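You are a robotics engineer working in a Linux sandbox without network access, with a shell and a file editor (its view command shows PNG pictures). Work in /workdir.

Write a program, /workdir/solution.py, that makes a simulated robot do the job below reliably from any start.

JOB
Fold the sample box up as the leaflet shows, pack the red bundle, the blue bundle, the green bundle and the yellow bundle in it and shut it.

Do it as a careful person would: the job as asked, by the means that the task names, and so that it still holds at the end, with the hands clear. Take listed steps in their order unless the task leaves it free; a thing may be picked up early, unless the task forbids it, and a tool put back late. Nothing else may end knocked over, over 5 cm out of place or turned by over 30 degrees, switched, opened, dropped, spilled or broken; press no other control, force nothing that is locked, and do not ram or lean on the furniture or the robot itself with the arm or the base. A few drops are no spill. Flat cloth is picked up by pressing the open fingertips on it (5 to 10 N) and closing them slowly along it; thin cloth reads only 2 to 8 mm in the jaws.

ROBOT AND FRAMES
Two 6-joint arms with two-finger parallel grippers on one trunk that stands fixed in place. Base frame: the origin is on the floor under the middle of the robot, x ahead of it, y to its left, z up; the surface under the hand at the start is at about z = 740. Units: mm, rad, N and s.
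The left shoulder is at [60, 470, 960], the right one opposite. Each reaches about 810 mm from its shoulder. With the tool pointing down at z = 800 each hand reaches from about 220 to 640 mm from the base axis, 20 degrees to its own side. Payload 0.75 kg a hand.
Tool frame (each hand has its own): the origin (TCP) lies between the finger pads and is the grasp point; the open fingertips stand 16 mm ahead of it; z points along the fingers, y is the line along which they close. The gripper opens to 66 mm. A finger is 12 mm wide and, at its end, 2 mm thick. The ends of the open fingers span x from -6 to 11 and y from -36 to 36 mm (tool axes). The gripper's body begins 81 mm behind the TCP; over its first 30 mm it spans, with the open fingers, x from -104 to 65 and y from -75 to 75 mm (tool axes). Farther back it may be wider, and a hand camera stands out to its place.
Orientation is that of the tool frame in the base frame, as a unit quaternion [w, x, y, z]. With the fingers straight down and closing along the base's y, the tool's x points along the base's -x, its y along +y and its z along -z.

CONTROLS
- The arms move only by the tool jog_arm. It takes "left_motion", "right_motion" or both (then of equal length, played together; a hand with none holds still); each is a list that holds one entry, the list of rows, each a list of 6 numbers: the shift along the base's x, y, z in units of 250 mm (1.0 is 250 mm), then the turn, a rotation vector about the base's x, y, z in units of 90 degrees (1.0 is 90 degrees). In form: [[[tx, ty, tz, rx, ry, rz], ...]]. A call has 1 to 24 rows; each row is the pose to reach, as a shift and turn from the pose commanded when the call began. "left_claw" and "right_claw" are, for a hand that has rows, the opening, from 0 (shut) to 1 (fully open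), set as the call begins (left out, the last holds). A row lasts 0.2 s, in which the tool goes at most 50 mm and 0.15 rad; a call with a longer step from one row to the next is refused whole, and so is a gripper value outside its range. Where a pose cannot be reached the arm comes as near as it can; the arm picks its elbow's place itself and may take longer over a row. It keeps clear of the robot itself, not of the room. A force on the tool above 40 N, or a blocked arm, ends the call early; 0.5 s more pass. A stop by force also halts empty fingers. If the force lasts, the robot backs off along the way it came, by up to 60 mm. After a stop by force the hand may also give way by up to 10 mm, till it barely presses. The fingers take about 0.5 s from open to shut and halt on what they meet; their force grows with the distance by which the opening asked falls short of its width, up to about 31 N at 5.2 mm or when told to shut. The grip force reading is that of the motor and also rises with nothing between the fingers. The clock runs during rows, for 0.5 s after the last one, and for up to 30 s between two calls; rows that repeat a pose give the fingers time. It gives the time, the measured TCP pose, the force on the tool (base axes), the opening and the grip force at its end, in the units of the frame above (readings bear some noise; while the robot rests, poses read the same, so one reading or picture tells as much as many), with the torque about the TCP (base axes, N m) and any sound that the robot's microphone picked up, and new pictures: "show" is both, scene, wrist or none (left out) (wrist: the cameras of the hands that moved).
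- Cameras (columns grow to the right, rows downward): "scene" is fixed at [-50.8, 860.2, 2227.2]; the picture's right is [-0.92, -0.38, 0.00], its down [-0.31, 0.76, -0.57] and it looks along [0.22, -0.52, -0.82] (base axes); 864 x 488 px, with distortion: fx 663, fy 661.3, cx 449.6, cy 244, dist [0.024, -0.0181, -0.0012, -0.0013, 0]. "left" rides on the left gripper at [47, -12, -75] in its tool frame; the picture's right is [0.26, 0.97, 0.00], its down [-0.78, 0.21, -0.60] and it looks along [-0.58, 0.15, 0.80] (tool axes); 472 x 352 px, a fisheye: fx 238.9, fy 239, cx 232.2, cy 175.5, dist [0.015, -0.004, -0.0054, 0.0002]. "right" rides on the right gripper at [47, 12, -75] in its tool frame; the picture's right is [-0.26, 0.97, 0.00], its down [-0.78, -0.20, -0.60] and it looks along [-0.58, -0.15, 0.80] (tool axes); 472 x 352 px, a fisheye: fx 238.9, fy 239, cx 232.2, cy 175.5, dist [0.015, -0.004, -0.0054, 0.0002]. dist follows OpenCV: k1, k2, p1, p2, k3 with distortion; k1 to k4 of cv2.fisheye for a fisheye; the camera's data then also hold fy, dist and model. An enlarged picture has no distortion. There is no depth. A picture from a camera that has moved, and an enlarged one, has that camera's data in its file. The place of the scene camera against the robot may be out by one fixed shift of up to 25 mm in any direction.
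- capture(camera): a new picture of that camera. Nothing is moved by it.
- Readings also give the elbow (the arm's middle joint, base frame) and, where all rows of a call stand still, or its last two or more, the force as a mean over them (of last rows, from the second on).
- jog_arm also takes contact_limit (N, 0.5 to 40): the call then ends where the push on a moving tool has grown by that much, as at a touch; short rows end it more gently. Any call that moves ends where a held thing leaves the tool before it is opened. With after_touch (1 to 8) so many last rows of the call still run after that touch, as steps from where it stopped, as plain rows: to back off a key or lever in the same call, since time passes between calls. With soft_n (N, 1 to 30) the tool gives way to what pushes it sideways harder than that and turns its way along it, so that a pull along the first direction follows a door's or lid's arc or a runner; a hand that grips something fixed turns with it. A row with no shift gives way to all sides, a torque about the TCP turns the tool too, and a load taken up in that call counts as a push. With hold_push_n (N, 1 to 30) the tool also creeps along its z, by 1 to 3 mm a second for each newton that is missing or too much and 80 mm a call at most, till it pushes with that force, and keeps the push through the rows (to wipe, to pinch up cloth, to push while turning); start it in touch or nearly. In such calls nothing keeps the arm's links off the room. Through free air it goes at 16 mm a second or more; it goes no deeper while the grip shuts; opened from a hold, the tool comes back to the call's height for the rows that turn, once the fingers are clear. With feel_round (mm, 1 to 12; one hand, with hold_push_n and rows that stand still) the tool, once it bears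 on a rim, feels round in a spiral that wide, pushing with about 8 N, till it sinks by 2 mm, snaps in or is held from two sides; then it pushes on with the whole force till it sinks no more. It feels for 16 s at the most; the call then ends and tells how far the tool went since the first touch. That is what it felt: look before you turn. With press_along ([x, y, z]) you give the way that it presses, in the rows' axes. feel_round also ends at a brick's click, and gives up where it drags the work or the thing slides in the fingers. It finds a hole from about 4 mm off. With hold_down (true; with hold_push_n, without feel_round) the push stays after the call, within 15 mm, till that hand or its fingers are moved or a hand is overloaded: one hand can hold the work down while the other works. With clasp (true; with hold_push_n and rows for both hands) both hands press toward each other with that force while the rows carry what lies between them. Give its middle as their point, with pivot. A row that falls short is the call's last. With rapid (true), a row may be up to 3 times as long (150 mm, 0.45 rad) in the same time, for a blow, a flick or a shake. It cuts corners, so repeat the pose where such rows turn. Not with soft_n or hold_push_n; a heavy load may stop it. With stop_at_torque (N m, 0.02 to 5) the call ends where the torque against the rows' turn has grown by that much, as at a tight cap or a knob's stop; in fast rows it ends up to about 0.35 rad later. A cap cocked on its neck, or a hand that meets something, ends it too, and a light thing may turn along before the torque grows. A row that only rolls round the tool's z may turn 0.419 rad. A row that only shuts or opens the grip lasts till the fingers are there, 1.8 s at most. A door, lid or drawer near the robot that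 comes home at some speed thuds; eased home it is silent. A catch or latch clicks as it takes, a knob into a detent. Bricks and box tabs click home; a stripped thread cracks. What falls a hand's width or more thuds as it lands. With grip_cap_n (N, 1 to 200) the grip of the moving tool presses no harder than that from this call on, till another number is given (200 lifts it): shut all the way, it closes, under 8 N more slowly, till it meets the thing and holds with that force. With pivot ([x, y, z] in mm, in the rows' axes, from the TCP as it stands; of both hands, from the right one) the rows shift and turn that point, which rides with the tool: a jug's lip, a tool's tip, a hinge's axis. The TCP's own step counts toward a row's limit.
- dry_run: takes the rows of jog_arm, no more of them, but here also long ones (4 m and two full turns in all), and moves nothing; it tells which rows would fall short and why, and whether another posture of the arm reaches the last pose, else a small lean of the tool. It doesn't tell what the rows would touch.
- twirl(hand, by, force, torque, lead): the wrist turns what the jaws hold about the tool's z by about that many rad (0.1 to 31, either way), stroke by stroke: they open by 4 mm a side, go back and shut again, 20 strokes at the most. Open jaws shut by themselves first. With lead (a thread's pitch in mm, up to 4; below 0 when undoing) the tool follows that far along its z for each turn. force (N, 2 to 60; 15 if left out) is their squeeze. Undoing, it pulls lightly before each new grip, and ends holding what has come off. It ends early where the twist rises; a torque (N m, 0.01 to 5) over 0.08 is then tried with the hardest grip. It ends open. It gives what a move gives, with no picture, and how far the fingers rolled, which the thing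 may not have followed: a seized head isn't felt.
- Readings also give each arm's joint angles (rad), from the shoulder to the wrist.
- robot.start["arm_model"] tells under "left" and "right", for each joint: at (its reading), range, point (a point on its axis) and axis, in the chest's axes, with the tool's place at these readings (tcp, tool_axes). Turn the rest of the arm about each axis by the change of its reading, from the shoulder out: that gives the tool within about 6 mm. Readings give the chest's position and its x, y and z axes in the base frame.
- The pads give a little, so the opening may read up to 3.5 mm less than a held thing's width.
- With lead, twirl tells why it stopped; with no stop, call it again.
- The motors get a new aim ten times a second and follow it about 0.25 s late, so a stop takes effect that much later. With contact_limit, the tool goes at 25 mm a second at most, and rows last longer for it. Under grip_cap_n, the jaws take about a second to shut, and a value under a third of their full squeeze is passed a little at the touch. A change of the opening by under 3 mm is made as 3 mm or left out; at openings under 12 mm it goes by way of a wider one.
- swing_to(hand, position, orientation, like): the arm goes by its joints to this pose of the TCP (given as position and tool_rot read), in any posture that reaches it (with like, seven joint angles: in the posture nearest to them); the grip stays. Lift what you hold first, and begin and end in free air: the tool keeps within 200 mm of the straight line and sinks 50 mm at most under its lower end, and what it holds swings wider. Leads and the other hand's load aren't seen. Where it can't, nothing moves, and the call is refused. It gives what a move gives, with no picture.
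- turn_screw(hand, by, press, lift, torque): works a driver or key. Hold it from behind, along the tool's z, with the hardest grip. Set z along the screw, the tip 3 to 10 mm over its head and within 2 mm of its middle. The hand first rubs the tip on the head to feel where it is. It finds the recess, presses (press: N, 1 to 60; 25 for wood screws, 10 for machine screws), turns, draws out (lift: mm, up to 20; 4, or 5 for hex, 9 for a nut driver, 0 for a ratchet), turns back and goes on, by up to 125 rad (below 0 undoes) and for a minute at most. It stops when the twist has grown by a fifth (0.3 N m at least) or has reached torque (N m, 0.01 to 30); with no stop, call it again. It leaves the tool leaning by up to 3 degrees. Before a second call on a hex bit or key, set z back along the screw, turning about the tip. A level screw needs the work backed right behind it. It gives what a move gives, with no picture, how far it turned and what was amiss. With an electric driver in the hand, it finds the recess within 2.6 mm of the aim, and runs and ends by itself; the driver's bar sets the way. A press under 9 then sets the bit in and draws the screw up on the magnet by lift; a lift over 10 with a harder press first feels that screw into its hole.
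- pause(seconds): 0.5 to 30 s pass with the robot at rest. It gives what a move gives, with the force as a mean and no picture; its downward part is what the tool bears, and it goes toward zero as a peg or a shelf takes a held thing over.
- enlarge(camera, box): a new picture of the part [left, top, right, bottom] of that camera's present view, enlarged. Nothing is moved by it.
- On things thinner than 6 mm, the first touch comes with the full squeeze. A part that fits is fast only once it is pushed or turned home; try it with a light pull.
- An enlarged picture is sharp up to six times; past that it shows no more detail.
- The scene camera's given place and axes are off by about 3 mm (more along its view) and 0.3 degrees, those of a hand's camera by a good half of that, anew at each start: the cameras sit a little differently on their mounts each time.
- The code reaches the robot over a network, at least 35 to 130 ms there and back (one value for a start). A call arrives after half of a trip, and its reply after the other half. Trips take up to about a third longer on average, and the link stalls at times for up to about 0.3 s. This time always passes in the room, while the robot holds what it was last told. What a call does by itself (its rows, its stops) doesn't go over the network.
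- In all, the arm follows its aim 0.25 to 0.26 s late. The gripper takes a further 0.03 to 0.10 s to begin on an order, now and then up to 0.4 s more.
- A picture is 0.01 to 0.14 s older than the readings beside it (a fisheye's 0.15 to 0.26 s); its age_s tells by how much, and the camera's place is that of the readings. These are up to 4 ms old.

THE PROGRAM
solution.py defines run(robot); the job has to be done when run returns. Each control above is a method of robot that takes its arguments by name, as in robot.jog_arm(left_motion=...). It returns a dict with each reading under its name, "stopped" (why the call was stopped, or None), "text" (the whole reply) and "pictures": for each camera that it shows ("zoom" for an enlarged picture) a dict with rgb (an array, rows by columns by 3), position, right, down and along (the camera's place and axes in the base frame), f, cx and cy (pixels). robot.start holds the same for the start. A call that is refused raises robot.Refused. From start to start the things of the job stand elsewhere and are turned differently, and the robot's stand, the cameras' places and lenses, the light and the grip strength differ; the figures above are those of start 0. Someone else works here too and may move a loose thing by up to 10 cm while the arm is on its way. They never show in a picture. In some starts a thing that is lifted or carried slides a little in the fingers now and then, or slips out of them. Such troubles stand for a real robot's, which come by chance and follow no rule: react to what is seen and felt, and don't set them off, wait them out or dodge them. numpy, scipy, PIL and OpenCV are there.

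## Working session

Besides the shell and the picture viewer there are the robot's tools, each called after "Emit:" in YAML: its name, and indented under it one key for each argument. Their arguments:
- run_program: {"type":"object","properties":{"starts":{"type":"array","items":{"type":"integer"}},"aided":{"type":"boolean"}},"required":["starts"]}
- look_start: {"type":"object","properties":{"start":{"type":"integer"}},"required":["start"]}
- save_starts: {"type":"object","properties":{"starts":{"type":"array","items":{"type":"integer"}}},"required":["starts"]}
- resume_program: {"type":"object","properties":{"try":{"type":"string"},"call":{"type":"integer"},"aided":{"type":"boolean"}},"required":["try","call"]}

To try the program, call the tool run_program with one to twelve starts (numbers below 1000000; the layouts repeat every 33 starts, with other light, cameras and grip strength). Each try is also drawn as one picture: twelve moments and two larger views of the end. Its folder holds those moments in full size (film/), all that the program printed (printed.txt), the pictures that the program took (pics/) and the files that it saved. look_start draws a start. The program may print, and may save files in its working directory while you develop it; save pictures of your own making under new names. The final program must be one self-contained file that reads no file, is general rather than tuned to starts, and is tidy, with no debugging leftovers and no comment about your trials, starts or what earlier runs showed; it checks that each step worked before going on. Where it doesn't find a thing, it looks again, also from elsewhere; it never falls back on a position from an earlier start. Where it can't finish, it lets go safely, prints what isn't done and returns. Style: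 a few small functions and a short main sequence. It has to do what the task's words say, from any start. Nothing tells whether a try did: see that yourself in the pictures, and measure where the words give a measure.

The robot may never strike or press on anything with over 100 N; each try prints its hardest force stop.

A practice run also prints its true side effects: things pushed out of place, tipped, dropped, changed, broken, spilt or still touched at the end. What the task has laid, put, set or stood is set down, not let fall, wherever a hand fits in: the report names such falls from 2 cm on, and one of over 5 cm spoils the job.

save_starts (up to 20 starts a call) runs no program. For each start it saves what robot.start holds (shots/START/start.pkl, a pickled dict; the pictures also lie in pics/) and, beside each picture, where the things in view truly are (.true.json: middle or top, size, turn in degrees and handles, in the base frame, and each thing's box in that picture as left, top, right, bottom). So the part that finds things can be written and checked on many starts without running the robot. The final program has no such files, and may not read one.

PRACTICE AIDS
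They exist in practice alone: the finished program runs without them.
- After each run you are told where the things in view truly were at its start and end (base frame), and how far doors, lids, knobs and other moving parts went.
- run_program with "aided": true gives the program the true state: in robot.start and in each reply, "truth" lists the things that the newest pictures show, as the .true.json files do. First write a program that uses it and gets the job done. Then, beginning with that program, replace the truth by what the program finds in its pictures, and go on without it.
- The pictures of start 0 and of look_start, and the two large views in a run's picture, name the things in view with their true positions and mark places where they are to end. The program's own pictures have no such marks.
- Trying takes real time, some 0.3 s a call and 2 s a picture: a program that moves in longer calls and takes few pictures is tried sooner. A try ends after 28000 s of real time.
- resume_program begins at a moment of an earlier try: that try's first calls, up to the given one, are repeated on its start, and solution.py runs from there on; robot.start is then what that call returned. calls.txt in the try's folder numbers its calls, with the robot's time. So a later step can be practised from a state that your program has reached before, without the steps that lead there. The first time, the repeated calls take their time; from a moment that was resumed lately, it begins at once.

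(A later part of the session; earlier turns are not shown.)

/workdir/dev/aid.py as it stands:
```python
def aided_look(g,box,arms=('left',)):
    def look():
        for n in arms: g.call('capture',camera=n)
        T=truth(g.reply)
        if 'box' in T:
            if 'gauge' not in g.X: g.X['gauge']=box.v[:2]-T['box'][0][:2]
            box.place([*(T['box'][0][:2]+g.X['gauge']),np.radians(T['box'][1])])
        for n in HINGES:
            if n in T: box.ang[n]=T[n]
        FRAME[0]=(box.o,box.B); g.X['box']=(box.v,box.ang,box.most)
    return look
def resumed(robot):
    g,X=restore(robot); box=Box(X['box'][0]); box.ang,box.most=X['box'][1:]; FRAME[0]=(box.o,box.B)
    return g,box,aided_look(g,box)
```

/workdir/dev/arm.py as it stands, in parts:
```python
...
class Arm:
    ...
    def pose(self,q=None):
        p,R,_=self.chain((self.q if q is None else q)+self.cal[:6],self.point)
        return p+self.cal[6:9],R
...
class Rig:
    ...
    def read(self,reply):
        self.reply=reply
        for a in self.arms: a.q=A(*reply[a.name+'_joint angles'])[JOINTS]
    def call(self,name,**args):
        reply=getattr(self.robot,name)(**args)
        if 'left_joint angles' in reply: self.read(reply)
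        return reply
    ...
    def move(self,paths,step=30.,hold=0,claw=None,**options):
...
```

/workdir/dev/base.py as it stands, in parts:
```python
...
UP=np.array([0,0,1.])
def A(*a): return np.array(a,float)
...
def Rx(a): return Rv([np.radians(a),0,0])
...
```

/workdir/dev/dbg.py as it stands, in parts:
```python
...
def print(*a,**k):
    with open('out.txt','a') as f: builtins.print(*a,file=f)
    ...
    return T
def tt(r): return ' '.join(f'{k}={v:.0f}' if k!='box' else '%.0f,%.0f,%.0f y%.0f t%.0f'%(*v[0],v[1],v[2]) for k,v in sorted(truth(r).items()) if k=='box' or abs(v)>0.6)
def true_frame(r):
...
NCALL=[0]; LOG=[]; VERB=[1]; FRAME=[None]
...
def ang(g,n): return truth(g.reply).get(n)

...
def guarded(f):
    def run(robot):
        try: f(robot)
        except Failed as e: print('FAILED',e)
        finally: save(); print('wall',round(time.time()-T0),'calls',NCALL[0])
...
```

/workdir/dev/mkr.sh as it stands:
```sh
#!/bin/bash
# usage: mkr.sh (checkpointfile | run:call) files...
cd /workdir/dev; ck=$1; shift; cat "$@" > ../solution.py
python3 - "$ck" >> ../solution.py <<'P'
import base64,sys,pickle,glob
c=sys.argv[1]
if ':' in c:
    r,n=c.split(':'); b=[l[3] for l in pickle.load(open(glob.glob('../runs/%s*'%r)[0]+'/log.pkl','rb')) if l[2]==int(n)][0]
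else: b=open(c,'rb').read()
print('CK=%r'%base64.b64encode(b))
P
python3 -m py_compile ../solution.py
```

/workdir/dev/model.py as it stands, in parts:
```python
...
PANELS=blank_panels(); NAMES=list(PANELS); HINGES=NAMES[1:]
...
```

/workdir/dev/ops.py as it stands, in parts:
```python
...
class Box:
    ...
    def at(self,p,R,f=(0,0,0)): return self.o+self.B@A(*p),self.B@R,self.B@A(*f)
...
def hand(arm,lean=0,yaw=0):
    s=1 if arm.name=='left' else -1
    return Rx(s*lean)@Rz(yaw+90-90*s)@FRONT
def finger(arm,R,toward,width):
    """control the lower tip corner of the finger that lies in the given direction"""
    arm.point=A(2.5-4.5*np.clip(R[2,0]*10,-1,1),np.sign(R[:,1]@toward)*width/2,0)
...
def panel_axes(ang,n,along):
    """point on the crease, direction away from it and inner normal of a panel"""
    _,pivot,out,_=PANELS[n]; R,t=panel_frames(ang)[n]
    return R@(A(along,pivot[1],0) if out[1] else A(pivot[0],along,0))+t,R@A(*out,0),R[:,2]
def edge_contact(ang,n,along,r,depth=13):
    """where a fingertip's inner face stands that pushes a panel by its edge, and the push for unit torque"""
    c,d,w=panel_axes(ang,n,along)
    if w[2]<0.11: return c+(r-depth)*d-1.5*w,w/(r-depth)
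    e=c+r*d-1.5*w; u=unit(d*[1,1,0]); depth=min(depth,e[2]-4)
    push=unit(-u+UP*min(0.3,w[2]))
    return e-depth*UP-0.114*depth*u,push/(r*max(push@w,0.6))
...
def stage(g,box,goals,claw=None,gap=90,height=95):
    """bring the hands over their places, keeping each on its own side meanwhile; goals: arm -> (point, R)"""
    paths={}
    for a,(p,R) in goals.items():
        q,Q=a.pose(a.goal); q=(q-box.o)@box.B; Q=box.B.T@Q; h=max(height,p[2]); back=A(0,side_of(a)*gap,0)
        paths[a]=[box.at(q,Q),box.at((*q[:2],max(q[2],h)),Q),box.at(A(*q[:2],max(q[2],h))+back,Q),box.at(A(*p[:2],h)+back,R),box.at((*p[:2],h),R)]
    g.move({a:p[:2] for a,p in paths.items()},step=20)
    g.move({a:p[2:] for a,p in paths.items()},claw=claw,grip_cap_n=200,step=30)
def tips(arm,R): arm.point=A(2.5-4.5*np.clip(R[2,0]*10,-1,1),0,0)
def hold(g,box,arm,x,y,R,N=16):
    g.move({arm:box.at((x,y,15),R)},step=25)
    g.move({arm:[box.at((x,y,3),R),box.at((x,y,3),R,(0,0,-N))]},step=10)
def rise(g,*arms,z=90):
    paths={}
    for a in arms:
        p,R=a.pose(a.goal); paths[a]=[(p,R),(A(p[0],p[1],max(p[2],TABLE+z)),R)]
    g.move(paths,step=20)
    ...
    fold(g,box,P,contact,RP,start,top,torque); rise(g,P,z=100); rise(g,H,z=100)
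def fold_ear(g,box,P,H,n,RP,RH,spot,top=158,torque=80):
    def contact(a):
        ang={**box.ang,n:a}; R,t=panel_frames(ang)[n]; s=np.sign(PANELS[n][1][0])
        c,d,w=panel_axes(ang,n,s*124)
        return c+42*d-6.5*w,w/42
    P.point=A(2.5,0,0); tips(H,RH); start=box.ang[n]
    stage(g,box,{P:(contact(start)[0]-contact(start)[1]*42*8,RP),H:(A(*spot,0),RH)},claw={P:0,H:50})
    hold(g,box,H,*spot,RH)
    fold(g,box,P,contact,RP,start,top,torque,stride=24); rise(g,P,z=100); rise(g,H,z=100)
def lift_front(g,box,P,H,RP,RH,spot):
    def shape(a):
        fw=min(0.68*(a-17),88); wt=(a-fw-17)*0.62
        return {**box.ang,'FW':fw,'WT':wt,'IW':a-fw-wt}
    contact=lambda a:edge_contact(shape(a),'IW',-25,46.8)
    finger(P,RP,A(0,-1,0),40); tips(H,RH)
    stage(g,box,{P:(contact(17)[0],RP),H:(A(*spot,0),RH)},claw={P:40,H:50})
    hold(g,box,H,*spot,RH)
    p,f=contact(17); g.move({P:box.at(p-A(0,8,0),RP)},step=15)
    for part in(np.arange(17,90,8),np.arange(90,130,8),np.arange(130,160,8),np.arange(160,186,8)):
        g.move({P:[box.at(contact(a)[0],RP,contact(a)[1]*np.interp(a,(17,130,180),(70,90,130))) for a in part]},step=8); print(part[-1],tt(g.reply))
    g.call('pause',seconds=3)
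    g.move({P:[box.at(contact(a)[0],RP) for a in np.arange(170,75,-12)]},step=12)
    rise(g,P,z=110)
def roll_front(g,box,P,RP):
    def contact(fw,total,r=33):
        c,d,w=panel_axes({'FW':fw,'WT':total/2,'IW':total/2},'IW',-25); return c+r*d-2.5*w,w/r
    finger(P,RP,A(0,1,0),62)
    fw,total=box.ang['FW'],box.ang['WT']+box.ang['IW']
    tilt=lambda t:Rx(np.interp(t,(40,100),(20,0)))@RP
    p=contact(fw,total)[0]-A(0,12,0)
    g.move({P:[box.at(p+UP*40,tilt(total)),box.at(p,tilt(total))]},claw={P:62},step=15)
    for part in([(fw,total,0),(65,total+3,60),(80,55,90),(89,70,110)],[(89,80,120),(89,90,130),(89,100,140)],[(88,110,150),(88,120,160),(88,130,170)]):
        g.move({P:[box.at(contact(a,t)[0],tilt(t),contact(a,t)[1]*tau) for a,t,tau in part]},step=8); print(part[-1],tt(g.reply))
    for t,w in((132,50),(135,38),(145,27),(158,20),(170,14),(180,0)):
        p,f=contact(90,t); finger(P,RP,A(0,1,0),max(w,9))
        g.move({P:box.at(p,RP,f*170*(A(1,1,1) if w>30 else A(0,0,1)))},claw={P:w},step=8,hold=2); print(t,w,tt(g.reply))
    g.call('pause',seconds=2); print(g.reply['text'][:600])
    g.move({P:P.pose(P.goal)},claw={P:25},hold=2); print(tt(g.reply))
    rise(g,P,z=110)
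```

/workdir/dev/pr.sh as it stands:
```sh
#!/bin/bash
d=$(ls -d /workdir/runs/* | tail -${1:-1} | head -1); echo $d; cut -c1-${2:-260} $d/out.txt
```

```bash
cd /workdir/dev; ./pr.sh 1 300
```

```text
/workdir/runs/038_start22
33:32 t200; 48:47 t200; 63:62 t236; 78:78 t260; 94:107 t258; 123:135 t185; 148:137 t114; 148:137 t175; 148:139 t233; 148:141 t281; 148:143 t318; 148:144 t344; 148:144 t368; 148:145 t390;  IW=17 LB=-24 LF=-24 LS=145 RS=17 WT=-1 407,90,741 y-178 t0
IW=17 LB=-10 LF=-10 LS=86 RS=17 WT=-1 407,89,742 y-178 t0 113
32:27 t200; 43:36 t200; 52:47 t260; 63:59 t260; 75:89 t260; 105:101 t110; 117:115 t133; 131:130 t145; 146:142 t152; 148:143 t180; 148:144 t209; 148:147 t232;  IW=17 LB=-10 LF=-10 LS=86 RB=-14 RF=-14 RS=141 WT=-1 411,90,741 y-179 t0
IW=17 LB=-10 LF=-10 LS=86 RB=-1 RF=-1 RS=83 WT=-1 411,90,742 y-179 t0 135
14:16 t80; 40:30 t80; 54:34 t104; 58:36 t104; 60:36 t104; 60:36 t104; 60:36 t104; 60:36 t104; 60:36 t104; 60:36 t104; 60:36 t104; 60:36 t104; 60:37 t104; 61:37 t104; 61:37 t104; 61:37 t104; 61:37 t104; 61:37 t104; 61:37 t104; 61:37 t104; 61:37 t104; 61:38 t104;  BW=1 FW=-5 IW=17 LB=-10 LF=20 LS=108 
IW=17 LB=-10 LF=6 LS=86 RB=-1 RF=-1 RS=83 411,92,742 y-179 t0 167
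23:20 t80; 44:34 t80; 58:49 t104; 73:59 t104; 83:64 t104; 88:66 t104; 90:67 t104; 91:68 t104; 92:68 t104; 92:68 t104; 92:69 t104; 93:69 t104; 93:69 t104; 93:69 t104; 93:69 t104; 93:70 t104; 94:70 t104; 94:71 t104; 95:71 t104; 95:71 t104; 95:71 t104; 95:71 t104;  BW=2 FW=-7 IW=17 LB=-10 LF=6 LS=86 RB
IW=17 LB=-10 LF=6 LS=86 RB=-1 RF=18 RS=83 WT=1 424,86,742 y-180 t0 199
200 l 78.1,-133.1,100.7 e -0.5,-1.0,0.7 F 0,-0,-6 w0  r -11.3,2.7,95.4 e 0.8,-0.9,-4.6 F -2,-1,-6 w50   | IW=17 LB=-10 LF=6 LS=86 RB=-1 RF=18 RS=83 WT=1 424,86,742 y-180 t0
201 l -24.3,-237.6,94.6 e 0.7,-46.0,-0.4 F 11,-5,0 w40  r 50.0,84.6,95.4 e 0.0,44.6,0.4 F 7,9,2 w50   | IW=17 LB=-10 LF=6 RB=-1 RF=18 RS=83 WT=1 424,86,742 y-180 t0
202 l -24.3,-191.6,95.0 e 0.7,-0.0,0.0 F 10,-6,1 w40  r 50.1,40.6,94.6 e 0.1,0.6,-0.4 F 8,9,2 w50   | IW=17 LB=-10 LF=6 LS=86 RB=-1 RF=18 RS=83 WT=1 424,86,742 y-180 t0
203 r 51.0,39.8,14.4 e 1.0,-0.2,-0.6 F 5,7,4 w50   | IW=17 LB=-10 LF=6 LS=86 RB=-1 RF=18 RS=83 WT=1 424,86,742 y-180 t0
204 r 49.7,38.7,3.4 e -0.3,-1.4,0.5 F 0,3,24 w50   | IW=17 LB=-10 LF=6 LS=86 RB=-1 RF=18 RS=80 WT=1 424,86,741 y-180 t0
205 l -24.7,-200.3,3.7 e 0.3,-0.7,-0.3 F -0,2,6 w40   | IW=13 LB=-10 LF=6 LS=86 RB=-1 RF=18 RS=80 WT=-1 424,86,741 y-180 t0
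206 l -21.8,-120.7,78.8 e 3.2,8.3,0.4 F 11,-8,0 w40   | FW=1 IW=17 LB=-10 LF=6 LS=73 RB=-1 RF=18 RS=80 424,86,741 y-180 t0
89 FW=1 IW=17 LB=-10 LF=6 LS=73 RB=-1 RF=18 RS=80 424,86,741 y-180 t0
207 l -21.0,-84.2,82.1 e 4.0,6.1,-2.1 F 11,-9,1 w40   | FW=1 IW=17 LB=-10 LF=6 LS=73 RB=-1 RF=18 RS=80 424,86,741 y-180 t0
122 FW=1 IW=17 LB=-10 LF=6 LS=73 RB=-1 RF=18 RS=80 424,86,741 y-180 t0
208 l -21.0,-57.8,67.8 e 3.9,2.5,-4.9 F 11,-10,2 w40   | FW=1 IW=17 LB=-10 LF=6 LS=73 RB=-1 RF=18 RS=80 424,87,741 y-180 t0
   CLOSE 208 5
154 FW=1 IW=17 LB=-10 LF=6 LS=73 RB=-1 RF=18 RS=80 424,87,741 y-180 t0
209 l -24.0,-54.7,49.5 e 1.0,-0.2,-4.9 F 3,-3,3 w40   | FW=1 IW=17 LB=-10 LF=6 LS=73 RB=-1 RF=18 RS=80 424,87,741 y-180 t0
   CLOSE 209 8
184 FW=1 IW=17 LB=-10 LF=6 LS=73 RB=-1 RF=18 RS=80 424,87,741 y-180 t0
211 l -23.7,-133.1,73.5 e 1.3,-0.8,-3.4 F -11,9,-4 w40   | FW=1 IW=17 LB=-10 LF=6 LS=73 RB=-1 RF=18 RS=80 424,87,741 y-180 t0
212 l -24.8,-132.3,108.5 e 0.2,0.0,-1.5 F 1,-0,-5 w40   | FW=1 IW=17 LB=-10 LF=6 LS=73 RB=-1 RF=18 RS=80 424,87,741 y-180 t0
FW=1 IW=17 LB=-10 LF=6 LS=73 RB=-1 RF=18 RS=80 424,87,741 y-180 t0 213
214 l -26.1,-187.6,28.3 e -1.1,4.0,17.6 F 16,-3,36 w60   | FW=1 IW=17 LB=-10 LF=6 LS=73 RB=-1 RF=18 RS=80 425,87,741 y-180 t0
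215 l -19.3,-57.6,65.2 e 5.7,1.1,-5.1 F 10,-7,1 w62   | FW=1 IW=17 LB=-10 LF=6 LS=73 RB=-1 RF=18 RS=80 425,87,741 y-179 t0
(89, 70, 110) FW=1 IW=17 LB=-10 LF=6 LS=73 RB=-1 RF=18 RS=80 425,87,741 y-179 t0
216 l -23.5,-60.5,44.3 e 1.5,-6.3,-8.0 F 10,-8,2 w62   | FW=1 IW=17 LB=-10 LF=6 LS=73 RB=-1 RF=18 RS=80 425,87,741 y-179 t0
(89, 100, 140) FW=1 IW=17 LB=-10 LF=6 LS=73 RB=-1 RF=18 RS=80 425,87,741 y-179 t0
217 l -25.7,-74.5,25.8 e -0.7,-14.9,-9.5 F -1,2,5 w62   | FW=1 IW=17 LB=-10 LF=6 LS=73 RB=-1 RF=18 RS=80 425,87,741 y-179 t0
(88, 130, 170) FW=1 IW=17 LB=-10 LF=6 LS=73 RB=-1 RF=18 RS=80 425,87,741 y-179 t0
218 l -26.9,-74.7,23.3 e -1.9,-15.6,-9.7 F 11,-8,2 w50   | FW=1 IW=17 LB=-10 LF=6 LS=73 RB=-1 RF=18 RS=80 425,87,741 y-179 t0
132 50 FW=1 IW=17 LB=-10 LF=6 LS=73 RB=-1 RF=18 RS=80 425,87,741 y-179 t0
219 l -25.8,-75.9,21.6 e -0.9,-15.8,-10.0 F 11,-9,2 w38   | FW=1 IW=17 LB=-10 LF=6 LS=73 RB=-1 RF=18 RS=80 425,87,741 y-179 t0
135 38 FW=1 IW=17 LB=-10 LF=6 LS=73 RB=-1 RF=18 RS=80 425,87,741 y-179 t0
220 l -24.2,-65.3,21.6 e 0.8,-1.2,-5.3 F 7,-6,3 w27   | FW=1 IW=17 LB=-10 LF=6 LS=73 RB=-1 RF=18 RS=80 425,87,741 y-179 t0
145 27 FW=1 IW=17 LB=-10 LF=6 LS=73 RB=-1 RF=18 RS=80 425,87,741 y-179 t0
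221 l -23.1,-71.8,17.4 e 1.9,-1.7,-4.8 F -3,3,3 w20   | FW=1 IW=17 LB=-10 LF=6 LS=73 RB=-1 RF=18 RS=80 425,87,741 y-179 t0
158 20 FW=1 IW=17 LB=-10 LF=6 LS=73 RB=-1 RF=18 RS=80 425,87,741 y-179 t0
222 l -22.8,-77.5,15.2 e 2.2,-1.0,-3.9 F -1,1,2 w14   | FW=1 IW=17 LB=-10 LF=6 LS=73 RB=-1 RF=18 RS=80 425,87,741 y-179 t0
170 14 FW=1 IW=17 LB=-10 LF=6 LS=73 RB=-1 RF=18 RS=80 425,87,741 y-179 t0
223 l -22.7,-84.4,12.2 e 2.3,-2.2,-5.3 F -10,8,-5 w0   | FW=1 IW=17 LB=-10 LF=6 LS=73 RB=-1 RF=18 RS=80 425,87,741 y-179 t0
180 0 FW=1 IW=17 LB=-10 LF=6 LS=73 RB=-1 RF=18 RS=80 425,87,741 y-179 t0
t: 320.1
left_position: [449.8, 180.5, 770.3]
left_tool_rot: [-0.032, -0.023, 0.999, 0.001]
left_contact_force: [8.9, -5.9, -4.3]
left_mean force: [9.7, -7.73, -4.27]
left_wrist_torque: [0.09, 0.08, 0.11]
left_gripper_width: 0.0
left_grasp_force: 21.4
left_joint angles: [0.623, 0.75, 0.0, 1.419, 0.044, 1.026, 0.646]
left_elbow: [260.9, 325.1, 1139.1]
right_position: [373.3, 46.5, 763.0]
right_tool_rot: [-0.225, 0.676, -0.669, -0.21]
right_contact_force: [-1.1, -4.6, 23.4]
right_mean force: [-1.65, -3.56, 23.01]
right_wrist_torque: [0.04, 0.14, 0.02]
right_gripper_width: 49.9
right_grasp_force:
225 l -22.0,-85.0,12.2 e 3.0,-2.8,-5.3 F -3,2,-3 w25   | FW=1 IW=17 LB=-10 LF=6 LS=73 RB=-1 RF=18 RS=80 425,87,741 y-179 t0
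FW=1 IW=17 LB=-10 LF=6 LS=73 RB=-1 RF=18 RS=80 425,87,741 y-179 t0
226 l -24.4,-82.5,106.6 e 0.6,-0.3,-3.4 F 1,1,-6 w25   | FW=1 IW=17 LB=-10 LF=6 LS=73 RB=-1 RF=18 RS=80 425,87,741 y-179 t0
227 r 51.1,42.3,85.5 e 1.1,1.3,-4.5 F -0,-1,-5 w50   | FW=1 IW=17 LB=-10 LF=6 LS=73 RB=-1 RF=18 RS=80 424,87,742 y-180 t0
FW=1 IW=17 LB=-10 LF=6 LS=73 RB=-1 RF=18 RS=80 424,87,742 y-180 t0 228
wall 168 calls 228
```

```bash
cd /workdir/dev; python3 - <<'E'
s=open('ops.py').read()
i=s.index('def fold_ear('); j=s.index('def lift_front(')
s=s[:i]+'''def fold_ear(g,box,P,H,n,RP,RH,spot,top=150,torque=80):
    s=np.sign(PANELS[n][1][0]); start=box.ang[n]
    def contact(a,tau=0,back=0):
        c,d,w=panel_axes({**box.ang,n:a},n,s*110); p=c+42*d-(1.5+4.5*abs(w[1])+back)*w; p[2]=max(p[2],15)
        return box.at(p,RP,w*tau/42)
    def use(toward): finger(P,RP,A(toward,0,0),62); P.point[0]=2.5
    use(s); tips(H,RH); first=contact(start,0,9)
    stage(g,box,{P:((first[0]-box.o)@box.B,RP),H:(A(*spot,0),RH)},claw={P:62,H:50})
    hold(g,box,H,*spot,RH)
    g.move({P:first},step=15)
    g.move({P:[contact(a,torque) for a in np.linspace(start,50,6)]},step=6); print(tt(g.reply))
    g.move({P:[contact(a,torque) for a in np.linspace(50,92,5)]},step=6); g.call('pause',seconds=1.5); print(tt(g.reply))
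    g.move({P:[contact(75),contact(55),contact(35,0,5)]},step=12); print(tt(g.reply))
    p=contact(35,0,5)[0]; p=(p-box.o)@box.B; p[1]=np.sign(p[1])*156; g.move({P:box.at(p,RP)},step=12)
    use(-s); p[0]=s*64
    g.move({P:[box.at(p,RP),contact(50,0,6),contact(65,torque*.3),contact(80,torque*.5),contact(95,torque*.6)]},step=10); print(tt(g.reply))
    g.move({P:[contact(a,torque*.7) for a in np.linspace(105,top,5)]},step=6); g.call('pause',seconds=3); print(tt(g.reply))
    g.move({P:[contact(a) for a in np.linspace(top-10,75,5)]},step=10)
    rise(g,P,z=100); rise(g,H,z=100)
'''+s[j:]
s=s.replace("""finger(P,RP,A(0,-1,0),40); tips(H,RH)
    stage(g,box,{P:(contact(17)[0],RP),H:(A(*spot,0),RH)},claw={P:40,H:50})""","""finger(P,RP,A(0,-1,0),56); tips(H,RH)
    stage(g,box,{P:(contact(17)[0],RP),H:(A(*spot,0),RH)},claw={P:56,H:30})""")
s=s.replace("g.move({P:box.at(p-A(0,8,0),RP)},step=15)\n","g.move({P:box.at(p-A(0,8,0),RP)},step=15); g.move({P:box.at(p,RP,A(0,4,0))},step=5); print(tt(g.reply))\n")
s=s.replace("(70,90,130)","(130,100,130)")
open('ops.py','w').write(s)
E
cat > e16.py <<'E'
@guarded
def run(robot):
    g,box,look=resumed(robot); L,R=g.arms; VERB[0]=0; look()
    for n,x in(('LF',25),('RF',-25)):
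        fold_ear(g,box,L,R,n,hand(L,35),hand(R,35),(x,10),150); look(); print('done',tt(g.reply),NCALL[0])
    assert min(box.ang['LF'],box.ang['RF'])>70
    lift_front(g,box,L,R,hand(L,0,90),hand(R,35),(50,45)); look(); print('done',tt(g.reply),NCALL[0])
    assert box.ang['FW']>30
    VERB[0]=1
    roll_front(g,box,L,hand(L,0,90)); rise(g,R); look(); print(tt(g.reply),NCALL[0])
E
sed -i "s/except Failed as e: print('FAILED',e)/except (Failed,AssertionError) as e: print('FAILED',repr(e))/" dbg.py
sed -i "s/; print(part\[-1\],tt(g.reply))$/; VERB[0] or print(part[-1],tt(g.reply))/; s/; print(t,w,tt(g.reply))//; s/; print(g.reply\['text'\]\[:600\])//" ops.py
./mkr.sh 038:135 base.py model.py fit0.py arm.py dbg.py cal0.py ops.py aid.py e16.py
```

```text
(no output)
```

Emit:
resume_program:
  try: "038_start22"
  call: 135
  aided: true

```text
start 22: the program ran to its end; ended at 318 s after 65 calls; force stops 0; side effects: none; picture: runs/039_start22/film.png
truly, at the start (base frame, mm): sample box middle [466.0, 52.0, 741.0], turned -178.0 degrees; bundle middle [358.0, 374.0, 752.0], turned 55.0 degrees; sample box inside top [466.0, 51.0, 743.0], turned -178.0 degrees; bundle middle [468.0, 373.0, 752.0], turned -111.0 degrees; bundle middle [384.0, -366.0, 752.0], turned 105.0 degrees; bundle middle [566.0, -363.0, 752.0], turned 108.0 degrees; sample box right lid wing middle [365.0, -183.0, 741.0], turned to 0.0 degrees (shut 90.0, open 0.0); sample box right back ear middle [350.0, -68.0, 741.0], turned to 0.0 degrees (shut 90.0, open 0.0); sample box right front ear middle [340.0, 165.0, 741.0], turned to -0.0 degrees (shut 90.0, open 0.0); sample box inner wall middle [458.0, 224.0, 741.0], turned to 0.0 degrees (shut 90.0, open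 0.0); sample box wall top middle [460.0, 196.0, 741.0], turned to -0.0 degrees (shut 90.0, open 0.0); sample box front wall middle [461.0, 169.0, 741.0], turned to -0.0 degrees (shut 90.0, open 0.0); sample box lid middle [476.0, -175.0, 741.0], turned to 0.0 degrees (shut 90.0, open 0.0); sample box back wall middle [471.0, -64.0, 741.0], turned to -0.0 degrees (shut 90.0, open 0.0); sample box right side middle [345.0, 47.0, 741.0], turned to 0.0 degrees (shut 90.0, open 0.0); sample box lid flap middle [480.0, -281.0, 741.0], turned to 0.0 degrees (shut 90.0, open 0.0)
truly, at the end (base frame, mm): sample box middle [413.0, 93.0, 742.0], turned -179.0 degrees; bundle middle [358.0, 374.0, 752.0], turned 55.0 degrees; sample box inside top [413.0, 91.0, 743.0], turned -179.0 degrees; bundle middle [468.0, 373.0, 752.0], turned -111.0 degrees; bundle middle [384.0, -366.0, 752.0], turned 105.0 degrees; bundle middle [566.0, -363.0, 752.0], turned 108.0 degrees; sample box inner wall middle [411.0, 198.0, 802.0], turned to 72.4 degrees (shut 90.0, open 0.0); sample box wall top middle [411.0, 216.0, 783.0], turned to 16.7 degrees (shut 90.0, open 0.0); sample box right side middle [314.0, 91.0, 766.0], turned to 82.8 degrees (shut 90.0, open 0.0); sample box left front ear middle [481.0, 184.0, 768.0], turned to 85.6 degrees (shut 90.0, open 0.0); sample box front wall middle [411.0, 199.0, 761.0], turned to 51.9 degrees (shut 90.0, open 0.0); sample box right back ear middle [315.0, -25.0, 766.0], turned to -1.0 degrees (shut 90.0, open 0.0); sample box back wall middle [415.0, -24.0, 742.0], turned to -0.0 degrees (shut 90.0, open 0.0); sample box right front ear middle [341.0, 180.0, 769.0], turned to 88.3 degrees (shut 90.0, open 0.0); sample box left side middle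 [511.0, 94.0, 766.0], turned to 85.9 degrees (shut 90.0, open 0.0); sample box left back ear middle [518.0, -21.0, 766.0], turned to -9.7 degrees (shut 90.0, open 0.0)
truly, parts that move: sample box right lid wing turns from 90 (shut) to 0 (open) degrees: 0 at the start, 0 to 13.9 on the way, 13.9 at the end; sample box right back ear turns from 90 (shut) to 0 (open) degrees: 0 at the start, -13.6 to 0 on the way, -1 at the end; sample box right front ear turns from 90 (shut) to 0 (open) degrees: -0 at the start, -13.7 to 154.6 on the way, 88.3 at the end; sample box inner wall turns from 90 (shut) to 0 (open) degrees: 0 at the start, 0 to 125 on the way, 72.4 at the end; sample box wall top turns from 90 (shut) to 0 (open) degrees: -0 at the start, -0.7 to 38.1 on the way, 16.7 at the end; sample box front wall turns from 90 (shut) to 0 (open) degrees: -0 at the start, -0.2 to 92.6 on the way, 51.9 at the end; sample box lid turns from 90 (shut) to 0 (open) degrees: 0 at the start, 0 to 0 on the way, -0 at the end; sample box back wall turns from 90 (shut) to 0 (open) degrees: -0 at the start, -0 to 0.1 on the way, -0 at the end
```

```bash
cd /workdir/dev; ./pr.sh 1 200
```

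```text
/workdir/runs/039_start22
IW=17 LB=-10 LF=58 LS=86 RB=-1 RF=-1 RS=83 WT=-1 411,90,741 y-179 t0
IW=17 LB=-10 LF=99 LS=85 RB=-1 RF=-1 RS=83 WT=-1 411,90,741 y-179 t0
IW=17 LB=-10 LF=53 LS=85 RB=-1 RF=-1 RS=83 WT=-1 411,91,741 y-179 t0
IW=17 LB=-10 LF=99 LS=85 RB=-1 RF=-1 RS=83 WT=-1 412,91,741 y-179 t0
IW=17 LB=-10 LF=151 LS=82 RB=-1 RF=-1 RS=83 WT=-1 412,91,741 y-179 t0
done IW=17 LB=-10 LF=86 LS=82 RB=-1 RF=-1 RS=83 WT=-1 412,92,742 y-179 t0 153
IW=17 LB=-10 LF=86 LS=82 RB=-1 RF=52 RS=83 WT=-1 412,92,741 y-179 t0
IW=17 LB=-10 LF=86 LS=82 RB=-1 RF=95 RS=82 WT=-1 412,92,741 y-179 t0
IW=17 LB=-10 LF=86 LS=82 RB=-1 RF=51 RS=82 WT=-1 412,92,741 y-179 t0
IW=17 LB=-10 LF=86 LS=82 RB=-1 RF=96 RS=82 WT=-1 412,92,741 y-179 t0
IW=17 LB=-10 LF=86 LS=82 RB=-1 RF=155 RS=80 WT=-1 412,92,741 y-179 t0
done IW=17 LB=-10 LF=86 LS=82 RB=-1 RF=88 RS=80 WT=-1 412,92,742 y-179 t0 170
IW=17 LB=-10 LF=86 LS=82 RB=-1 RF=88 RS=80 412,92,741 y-179 t0
89 FW=46 IW=37 LB=-10 LF=86 LS=82 RB=-1 RF=88 RS=80 WT=12 412,92,741 y-179 t0
122 FW=73 IW=37 LB=-10 LF=86 LS=82 RB=-1 RF=88 RS=80 WT=12 412,92,741 y-179 t0
   CLOSE 180 3
154 FW=93 IW=43 LB=-10 LF=107 LS=81 RB=-1 RF=104 RS=80 WT=15 412,92,741 y-179 t0
   CLOSE 181 0
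184 FW=93 IW=72 LB=-10 LF=107 LS=81 RB=-1 RF=104 RS=80 WT=19 413,92,741 y-179 t0
done FW=52 IW=40 LB=-10 LF=86 LS=81 RB=-1 RF=88 RS=80 WT=8 413,92,741 y-179 t0 185
186 l -24.6,-133.6,79.2 e 0.4,-0.9,-0.4 F -2,2,3 w62   | FW=52 IW=40 LB=-10 LF=86 LS=81 RB=-1 RF=88 RS=80 WT=8 413,92,741 y-179 t0
187 l -24.0,-60.0,67.3 e 1.0,-1.4,-3.1 F 9,-8,3 w62   | FW=91 IW=58 LB=-10 LF=92 LS=81 RB=-1 RF=92 RS=80 WT=12 413,92,741 y-179 t0
188 l -23.8,-57.0,48.9 e 1.2,-2.8,-3.4 F 9,-8,5 w62   | FW=91 IW=85 LB=-10 LF=92 LS=81 RB=-1 RF=92 RS=80 WT=18 413,92,741 y-179 t0
189 l -24.0,-58.4,43.7 e 1.0,1.2,8.5 F 4,2,20 w62   | FW=91 IW=96 LB=-10 LF=92 LS=81 RB=-1 RF=92 RS=81 WT=17 413,92,741 y-179 t0
190 l -24.1,-59.7,39.3 e 0.9,-0.6,6.3 F 11,-5,15 w50   | FW=91 IW=102 LB=-10 LF=92 LS=82 RB=-1 RF=92 RS=82 WT=19 413,92,741 y-179 t0
191 l -25.1,-61.9,36.3 e -0.2,-1.8,4.8 F 10,-4,13 w38   | FW=91 IW=106 LB=-10 LF=91 LS=83 RB=-1 RF=91 RS=83 WT=21 413,92,741 y-179 t0
192 l -25.7,-65.1,34.4 e -0.8,-1.1,7.4 F 10,-9,17 w29   | FW=91 IW=112 LB=-10 LF=91 LS=84 RB=-1 RF=91 RS=84 WT=20 413,92,741 y-179 t0
193 l -25.6,-70.7,33.8 e -0.6,-0.5,11.7 F 2,-1,23 w24   | FW=90 IW=116 LB=-10 LF=91 LS=85 RB=-1 RF=91 RS=85 WT=22 413,92,741 y-179 t0
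194 l -26.2,-74.7,32.6 e -1.2,1.9,13.5 F 3,-1,24 w21   | FW=90 IW=119 LB=-10 LF=91 LS=85 RB=-1 RF=91 RS=85 WT=26 413,92,741 y-179 t0
195 l -26.3,-80.7,30.1 e -1.3,1.5,12.6 F 1,-0,17 w16   | FW=90 IW=125 LB=-10 LF=90 LS=87 RB=-1 RF=90 RS=87 WT=32 413,92,741 y-179 t0
197 l -26.1,-79.2,24.8 e -1.1,3.0,7.3 F 4,-1,5 w25   | FW=90 IW=122 LB=-10 LF=90 LS=87 RB=-1 RF=90 RS=87 WT=31 413,92,741 y-179 t0
FW=90 IW=122 LB=-10 LF=90 LS=87 RB=-1 RF=90 RS=87 WT=31 413,92,741 y-179 t0
198 l -25.3,-84.6,107.7 e -0.3,-2.4,-2.3 F 2,0,-5 w25   | FW=52 IW=72 LB=-10 LF=86 LS=86 RB=-1 RF=88 RS=83 WT=17 413,92,741 y-179 t0
199 r 53.2,42.9,87.0 e 2.2,-2.2,-3.0 F -1,-1,-6 w30   | FW=52 IW=72 LB=-10 LF=86 LS=86 RB=-1 RF=88 RS=83 WT=17 413,93,742 y-179 t0
FW=52 IW=72 LB=-10 LF=86 LS=86 RB=-1 RF=88 RS=83 WT=17 413,93,742 y-179 t0 200
wall 159 calls 200
```

```bash
cd /workdir/dev; python3 - <<'E'
s=open('ops.py').read()
i=s.index('def roll_front(')
s=s[:i]+'''def roll_front(g,box,P,RP):
    def contact(fw,total,r=40):
        wt=np.interp(total,(0,60,125,150,180),(0,11,20,32,85))
        c,d,w=panel_axes({'FW':fw,'WT':wt,'IW':total-wt},'IW',-25); return c+r*d-2.5*w,w/r
    finger(P,RP,A(0,1,0),62)
    fw,total=box.ang['FW'],box.ang['WT']+box.ang['IW']
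    tilt=lambda t:Rx(np.interp(t,(50,100),(20,0)))@RP
    p=contact(fw,total,36)[0]-A(0,12,0)
    g.move({P:[box.at(p+UP*40,tilt(total)),box.at(p,tilt(total))]},claw={P:62},step=15)
    for part in([(fw,total,0),(65,total+8,60),(80,total+15,90),(89,max(total+20,75),110)],[(89,90,130),(89,100,140),(89,110,160)],[(89,120,180),(89,130,200),(89,140,220)]):
        g.move({P:[box.at(contact(a,t)[0],tilt(t),contact(a,t)[1]*tau) for a,t,tau in part]},step=8); VERB[0] or print(part[-1],tt(g.reply))
    for t,w in((142,50),(145,38),(150,27),(160,20),(170,14),(180,0)):
        p,f=contact(90,t); finger(P,RP,A(0,1,0),max(w,9))
        g.move({P:box.at(p,RP,f*220*A(0,1,0)*(w>30)-UP*6)},claw={P:w},step=8,hold=2)
    g.call('pause',seconds=2); print(g.reply['left_grasp_force'],tt(g.reply))
    g.move({P:box.at(p,RP,-UP*18)},step=8,hold=5)
    g.call('pause',seconds=2); print(g.reply['left_grasp_force'],tt(g.reply))
    g.move({P:P.pose(P.goal)},claw={P:25},hold=2); print(tt(g.reply))
    rise(g,P,z=110)
'''
open('ops.py','w').write(s)
E
cat > e17.py <<'E'
@guarded
def run(robot):
    g,box,look=resumed(robot); L,R=g.arms; VERB[0]=1; look()
    roll_front(g,box,L,hand(L,0,90)); look(); print(tt(g.reply),NCALL[0])
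E
sed -i "s/if k=='box' or abs(v)>0.6)/if k=='box' or (abs(v)>0.6 and k not in HIDE))/; s/^def tt(r)/HIDE=[]\ndef tt(r)/" dbg.py; sed -i "s/VERB\[0\]=1;/VERB[0]=1; HIDE[:]=['LB','RB','RW','LW'];/" e17.py
./mkr.sh 039:185 base.py model.py fit0.py arm.py dbg.py cal0.py ops.py aid.py e17.py
```

```text
(no output)
```

Emit:
resume_program:
  try: "039_start22"
  call: 185
  aided: true

```text
start 22: the program ran to its end; ended at 323 s after 17 calls; force stops 0; side effects: postbox is still touched; picture: runs/040_start22/film.png
truly, at the start (base frame, mm): sample box middle [466.0, 52.0, 741.0], turned -178.0 degrees; bundle middle [358.0, 374.0, 752.0], turned 55.0 degrees; sample box inside top [466.0, 51.0, 743.0], turned -178.0 degrees; bundle middle [468.0, 373.0, 752.0], turned -111.0 degrees; bundle middle [384.0, -366.0, 752.0], turned 105.0 degrees; bundle middle [566.0, -363.0, 752.0], turned 108.0 degrees; sample box right lid wing middle [365.0, -183.0, 741.0], turned to 0.0 degrees (shut 90.0, open 0.0); sample box right back ear middle [350.0, -68.0, 741.0], turned to 0.0 degrees (shut 90.0, open 0.0); sample box right front ear middle [340.0, 165.0, 741.0], turned to -0.0 degrees (shut 90.0, open 0.0); sample box inner wall middle [458.0, 224.0, 741.0], turned to 0.0 degrees (shut 90.0, open 0.0); sample box wall top middle [460.0, 196.0, 741.0], turned to -0.0 degrees (shut 90.0, open 0.0); sample box front wall middle [461.0, 169.0, 741.0], turned to -0.0 degrees (shut 90.0, open 0.0); sample box lid middle [476.0, -175.0, 741.0], turned to 0.0 degrees (shut 90.0, open 0.0); sample box back wall middle [471.0, -64.0, 741.0], turned to -0.0 degrees (shut 90.0, open 0.0); sample box right side middle [345.0, 47.0, 741.0], turned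 to 0.0 degrees (shut 90.0, open 0.0); sample box lid flap middle [480.0, -281.0, 741.0], turned to 0.0 degrees (shut 90.0, open 0.0)
truly, at the end (base frame, mm): sample box middle [412.0, 93.0, 741.0], turned -179.0 degrees; bundle middle [358.0, 374.0, 752.0], turned 55.0 degrees; sample box inside top [412.0, 92.0, 743.0], turned -179.0 degrees; bundle middle [468.0, 373.0, 752.0], turned -111.0 degrees; bundle middle [384.0, -366.0, 752.0], turned 105.0 degrees; bundle middle [566.0, -363.0, 752.0], turned 108.0 degrees; sample box right side middle [313.0, 91.0, 766.0], turned to 82.8 degrees (shut 90.0, open 0.0); sample box inner wall middle [410.0, 194.0, 797.0], turned to 70.3 degrees (shut 90.0, open 0.0); sample box right back ear middle [315.0, -25.0, 766.0], turned to -1.0 degrees (shut 90.0, open 0.0); sample box back wall middle [415.0, -23.0, 742.0], turned to 0.1 degrees (shut 90.0, open 0.0); sample box wall top middle [409.0, 215.0, 784.0], turned to 33.5 degrees (shut 90.0, open 0.0); sample box left front ear middle [479.0, 186.0, 768.0], turned to 85.6 degrees (shut 90.0, open 0.0); sample box front wall middle [410.0, 200.0, 761.0], turned to 52.1 degrees (shut 90.0, open 0.0); sample box right front ear middle [340.0, 181.0, 769.0], turned to 88.2 degrees (shut 90.0, open 0.0); sample box left side middle [511.0, 96.0, 766.0], turned to 85.9 degrees (shut 90.0, open 0.0); sample box left back ear middle [518.0, -19.0, 766.0], turned to -9.7 degrees (shut 90.0, open 0.0)
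truly, parts that move: sample box right lid wing turns from 90 (shut) to 0 (open) degrees: 0 at the start, 0 to 13.9 on the way, 13.9 at the end; sample box right back ear turns from 90 (shut) to 0 (open) degrees: 0 at the start, -1 to 0 on the way, -1 at the end; sample box right front ear turns from 90 (shut) to 0 (open) degrees: -0 at the start, -1 to 154.6 on the way, 88.2 at the end; sample box inner wall turns from 90 (shut) to 0 (open) degrees: 0 at the start, 0 to 121.9 on the way, 70.3 at the end; sample box wall top turns from 90 (shut) to 0 (open) degrees: -0 at the start, -0.7 to 60.6 on the way, 33.5 at the end; sample box front wall turns from 90 (shut) to 0 (open) degrees: -0 at the start, -0 to 92.6 on the way, 52.1 at the end; sample box lid turns from 90 (shut) to 0 (open) degrees: 0 at the start, 0 to 0 on the way, -0 at the end; sample box back wall turns from 90 (shut) to 0 (open) degrees: -0 at the start, -0 to 0.1 on the way, 0.1 at the end
```

```bash
cd /workdir/dev; ./pr.sh 1 200
```

```text
/workdir/runs/040_start22
187 l -24.9,-135.0,80.8 e 0.1,-1.1,-1.0 F -2,1,3 w62   | FW=52 IW=40 LF=86 LS=81 RF=88 RS=80 WT=8 413,92,741 y-179 t0
188 l -24.0,-53.9,67.9 e 1.0,-0.7,-2.8 F 9,-7,4 w62   | FW=90 IW=61 LF=91 LS=81 RF=91 RS=80 WT=13 413,92,741 y-179 t0
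189 l -24.9,-55.0,44.6 e 0.1,-3.2,-1.8 F -2,2,10 w62   | FW=89 IW=93 LF=90 LS=81 RF=90 RS=81 WT=17 413,92,741 y-179 t0
190 l -25.0,-55.7,39.2 e -0.0,5.6,11.1 F -1,8,20 w63   | FW=91 IW=100 LF=92 LS=82 RF=91 RS=82 WT=17 413,92,741 y-179 t0
191 l -24.4,-59.2,33.5 e 0.6,2.6,6.9 F 10,-2,18 w50   | FW=90 IW=106 LF=91 LS=83 RF=91 RS=83 WT=20 413,92,741 y-179 t0
192 l -24.8,-62.7,29.9 e 0.2,0.5,4.8 F 8,-1,15 w39   | FW=89 IW=109 LF=90 LS=84 RF=90 RS=84 WT=26 413,93,741 y-179 t0
193 l -24.7,-66.4,26.5 e 0.3,-0.6,3.5 F 6,-7,16 w28   | FW=90 IW=114 LF=91 LS=85 RF=91 RS=85 WT=28 413,93,741 y-179 t0
194 l -25.3,-74.5,21.6 e -0.3,-4.2,3.4 F 0,-1,15 w21   | FW=90 IW=119 LF=90 LS=86 RF=90 RS=86 WT=39 413,93,741 y-179 t0
195 l -25.1,-79.8,10.5 e -0.2,-4.0,-3.7 F -2,1,10 w14   | FW=90 IW=122 LF=90 LS=87 RF=90 RS=87 WT=49 413,93,741 y-179 t0
196 l -25.1,-85.1,8.9 e -0.2,-2.8,-2.2 F -6,4,12 w8   | FW=91 IW=121 LF=90 LS=88 RF=90 RS=88 WT=58 413,93,741 y-179 t0
21.3 FW=90 IW=120 LF=90 LS=88 RF=90 RS=88 WT=59 413,93,741 y-179 t0
198 l -25.7,-85.8,9.1 e -0.7,-3.6,-2.0 F 3,-2,24 w8   | FW=90 IW=119 LF=90 LS=88 RF=90 RS=88 WT=60 413,93,741 y-179 t0
21.7 FW=90 IW=119 LF=90 LS=88 RF=90 RS=88 WT=61 413,93,741 y-179 t0
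200 l -21.6,-86.7,2.0 e 3.4,-4.5,-9.2 F 2,-0,-1 w26   | FW=90 IW=116 LF=90 LS=88 RF=90 RS=88 WT=54 413,93,741 y-179 t0
FW=90 IW=116 LF=90 LS=88 RF=90 RS=88 WT=54 413,93,741 y-179 t0
201 l -27.1,-85.1,110.2 e -2.2,-2.9,0.2 F -1,1,-5 w26   | FW=52 IW=70 LF=86 LS=86 RF=88 RS=83 WT=34 412,93,741 y-179 t0
FW=52 IW=70 LF=86 LS=86 RF=88 RS=83 WT=34 412,93,741 y-179 t0 202
wall 110 calls 202
```

```bash
cd /workdir/dev; python3 - <<'E'
s=open('ops.py').read()
i=s.index('def lift_front(')
s=s[:i]+'''def lift_front(g,box,P,H,RP,RH,spot):
    def shape(a): return {'FW':np.interp(a,(17,45,135),(0,5,86)),'WT':np.interp(a,(17,45),(0,9)),'IW':np.interp(a,(17,45),(17,31))}
    contact=lambda a:edge_contact(shape(a),'IW',-25,46.8)
    finger(P,RP,A(0,-1,0),56); tips(H,RH)
    stage(g,box,{P:(contact(17)[0],RP),H:(A(*spot,0),RH)},claw={P:56,H:30})
    hold(g,box,H,*spot,RH)
    p,f=contact(17); g.move({P:box.at(p-A(0,8,0),RP)},step=15); g.move({P:box.at(p,RP,A(0,4,0))},step=5); print(tt(g.reply))
    for part in(np.arange(17,90,8),np.arange(95,136,8)):
        g.move({P:[box.at(contact(a)[0],RP,contact(a)[1]*np.interp(a,(17,130),(130,100))) for a in part]},step=8); VERB[0] or print(part[-1],tt(g.reply))
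    g.call('pause',seconds=3)
    g.move({P:[box.at(contact(a)[0],RP) for a in np.arange(125,60,-12)]},step=12)
    rise(g,P,z=110)
def roll_front(g,box,P,RP):
    def contact(fw,wt,iw,r,tau,tilt=0,more=(0,0,0)):
        c,d,w=panel_axes({'FW':fw,'WT':wt,'IW':iw},'IW',-25); return box.at(c+r*d-2.5*w,Rx(tilt)@RP,w*tau/(r+6)+more)
    finger(P,RP,A(0,1,0),62)
    fw,wt,iw=[box.ang[n] for n in('FW','WT','IW')]
    p,R,_=contact(fw-14,wt,iw,18,0,30)
    g.move({P:[(p+UP*50,R),(p,R)]},claw={P:62},step=15)
    for part in([(fw,wt,iw,18,0,30),(70,8,26,18,60,30),(86,10,28,18,90,25)],[(87,25,30,18,180,20),(87,40,32,18,200,15)],[(87,55,32,18,200,8),(87,70,32,18,200)],[(88,85,34,20,200)],[(88,85,40,30,200),(88,85,48,39,200)]):
        g.move({P:[contact(*c) for c in part]},step=6,hold=3); VERB[0] or print(part[-1],tt(g.reply))
    for iw,w in((52,50),(55,38),(60,28),(70,20),(80,14),(90,0)):
        finger(P,RP,A(0,1,0),max(w,9))
        g.move({P:contact(90,88,iw,37,200*(w>30),0,-UP*4)},claw={P:w},step=8,hold=2)
    g.call('pause',seconds=2); print(g.reply['left_grasp_force'],tt(g.reply))
    g.move({P:P.pose(P.goal)},claw={P:25},hold=2); print(tt(g.reply))
    rise(g,P,z=110)
'''
open('ops.py','w').write(s)
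E
cat > e17.py <<'E'
@guarded
def run(robot):
    g,box,look=resumed(robot); L,R=g.arms; HIDE[:]=['LB','RB','RW','LW']; VERB[0]=0; look()
    lift_front(g,box,L,R,hand(L,0,90),hand(R,35),(45,45)); look(); print('done',tt(g.reply),NCALL[0]); VERB[0]=1
    roll_front(g,box,L,hand(L,0,90)); look(); print(tt(g.reply),NCALL[0])
E
./mkr.sh 039:170 base.py model.py fit0.py arm.py dbg.py cal0.py ops.py aid.py e17.py
```

```text
(no output)
```

Emit:
resume_program:
  try: "039_start22"
  call: 170
  aided: true

```text
start 22: the program ran to its end; ended at 305 s after 20 calls; force stops 1, the hardest at 40 N; side effects: postbox is still touched; postbox inner is still touched; picture: runs/041_start22/film.png
truly, at the start (base frame, mm): sample box middle [466.0, 52.0, 741.0], turned -178.0 degrees; bundle middle [358.0, 374.0, 752.0], turned 55.0 degrees; sample box inside top [466.0, 51.0, 743.0], turned -178.0 degrees; bundle middle [468.0, 373.0, 752.0], turned -111.0 degrees; bundle middle [384.0, -366.0, 752.0], turned 105.0 degrees; bundle middle [566.0, -363.0, 752.0], turned 108.0 degrees; sample box right lid wing middle [365.0, -183.0, 741.0], turned to 0.0 degrees (shut 90.0, open 0.0); sample box right back ear middle [350.0, -68.0, 741.0], turned to 0.0 degrees (shut 90.0, open 0.0); sample box right front ear middle [340.0, 165.0, 741.0], turned to -0.0 degrees (shut 90.0, open 0.0); sample box inner wall middle [458.0, 224.0, 741.0], turned to 0.0 degrees (shut 90.0, open 0.0); sample box wall top middle [460.0, 196.0, 741.0], turned to -0.0 degrees (shut 90.0, open 0.0); sample box front wall middle [461.0, 169.0, 741.0], turned to -0.0 degrees (shut 90.0, open 0.0); sample box lid middle [476.0, -175.0, 741.0], turned to 0.0 degrees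 (shut 90.0, open 0.0); sample box back wall middle [471.0, -64.0, 741.0], turned to -0.0 degrees (shut 90.0, open 0.0); sample box right side middle [345.0, 47.0, 741.0], turned to 0.0 degrees (shut 90.0, open 0.0); sample box lid flap middle [480.0, -281.0, 741.0], turned to 0.0 degrees (shut 90.0, open 0.0)
truly, at the end (base frame, mm): sample box middle [415.0, 91.0, 741.0], turned -180.0 degrees; bundle middle [358.0, 374.0, 752.0], turned 55.0 degrees; sample box inside top [415.0, 90.0, 743.0], turned -180.0 degrees; bundle middle [468.0, 373.0, 752.0], turned -111.0 degrees; bundle middle [384.0, -366.0, 752.0], turned 105.0 degrees; bundle middle [566.0, -363.0, 752.0], turned 108.0 degrees; sample box inner wall middle [414.0, 206.0, 807.0], turned to 63.3 degrees (shut 90.0, open 0.0); sample box wall top middle [414.0, 215.0, 783.0], turned to 0.3 degrees (shut 90.0, open 0.0); sample box front wall middle [414.0, 198.0, 761.0], turned to 52.3 degrees (shut 90.0, open 0.0); sample box left front ear middle [483.0, 181.0, 768.0], turned to 86.8 degrees (shut 90.0, open 0.0); sample box right side middle [316.0, 91.0, 766.0], turned to 83.5 degrees (shut 90.0, open 0.0); sample box right back ear middle [316.0, -25.0, 766.0], turned to -1.0 degrees (shut 90.0, open 0.0); sample box back wall middle [416.0, -25.0, 742.0], turned to 0.1 degrees (shut 90.0, open 0.0); sample box right front ear middle [344.0, 179.0, 769.0], turned to 89.8 degrees (shut 90.0, open 0.0); sample box left side middle [513.0, 92.0, 766.0], turned to 86.4 degrees (shut 90.0, open 0.0); sample box left back ear middle [518.0, -23.0, 766.0], turned to -9.7 degrees (shut 90.0, open 0.0)
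truly, parts that move: sample box right lid wing turns from 90 (shut) to 0 (open) degrees: 0 at the start, 0 to 13.9 on the way, 13.9 at the end; sample box right back ear turns from 90 (shut) to 0 (open) degrees: 0 at the start, -1 to 0 on the way, -1 at the end; sample box right front ear turns from 90 (shut) to 0 (open) degrees: -0 at the start, -1 to 154.6 on the way, 89.8 at the end; sample box inner wall turns from 90 (shut) to 0 (open) degrees: 0 at the start, 0 to 110.1 on the way, 63.3 at the end; sample box wall top turns from 90 (shut) to 0 (open) degrees: -0 at the start, -0.7 to 12.8 on the way, 0.3 at the end; sample box front wall turns from 90 (shut) to 0 (open) degrees: -0 at the start, -0 to 85 on the way, 52.3 at the end; sample box lid turns from 90 (shut) to 0 (open) degrees: 0 at the start, 0 to 0 on the way, -0 at the end; sample box back wall turns from 90 (shut) to 0 (open) degrees: -0 at the start, -0 to 0.1 on the way, 0.1 at the end
```

```bash
cd /workdir/dev; ./pr.sh 1 200
```

```text
/workdir/runs/041_start22
IW=17 LF=86 LS=82 RF=88 RS=80 412,92,741 y-179 t0
89 FW=40 IW=39 LF=86 LS=82 RF=88 RS=80 WT=13 412,92,741 y-179 t0
135 FW=83 IW=36 LF=88 LS=82 RF=88 RS=80 WT=11 413,92,741 y-179 t0
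done FW=45 IW=20 LF=86 LS=82 RF=88 RS=80 WT=1 413,92,741 y-179 t0 184
185 l -24.4,-156.8,45.4 e 0.6,-4.6,1.9 F 1,-4,10 w62   | IW=73 LF=86 LS=82 RF=88 RS=80 WT=10 413,92,741 y-179 t0
186 l -23.7,-82.7,73.7 e 1.3,3.6,0.2 F 8,-6,5 w62   | FW=60 IW=78 LF=86 LS=82 RF=88 RS=80 WT=10 413,92,741 y-179 t0
187 l -21.5,-72.1,59.5 e 3.5,2.0,-5.2 F 6,-6,5 w62   | FW=63 IW=96 LF=86 LS=82 RF=90 RS=80 WT=11 413,92,741 y-179 t0
188 l -22.1,-71.3,48.0 e 2.9,-1.7,-4.7 F 8,-4,10 w62   | FW=64 IW=110 LF=88 LS=90 RF=94 RS=90 WT=11 413,92,741 y-179 t0
189 l -22.3,-70.0,48.1 e 2.7,-2.4,3.7 F 12,-7,21 w62   | FW=64 IW=110 LF=89 LS=90 RF=95 RS=90 WT=10 413,92,741 y-179 t0
190 l -26.2,-63.9,43.7 e -1.2,-8.5,16.1 F -8,5,-2 w62   | FW=52 IW=65 LF=88 LS=87 RF=91 RS=84 415,91,741 y-180 t0
   STOP stopped in row 5 (left hand): the force on the tool passed its limit at 40 N (the readings are from after the stop); the commanded pose is now the measured one []
FAILED Failed('stopped in row 5 (left hand): the force on the tool passed its limit at 40 N (the readings are from after the stop); the commanded pose is now the measured one')
wall 96 calls 190
```

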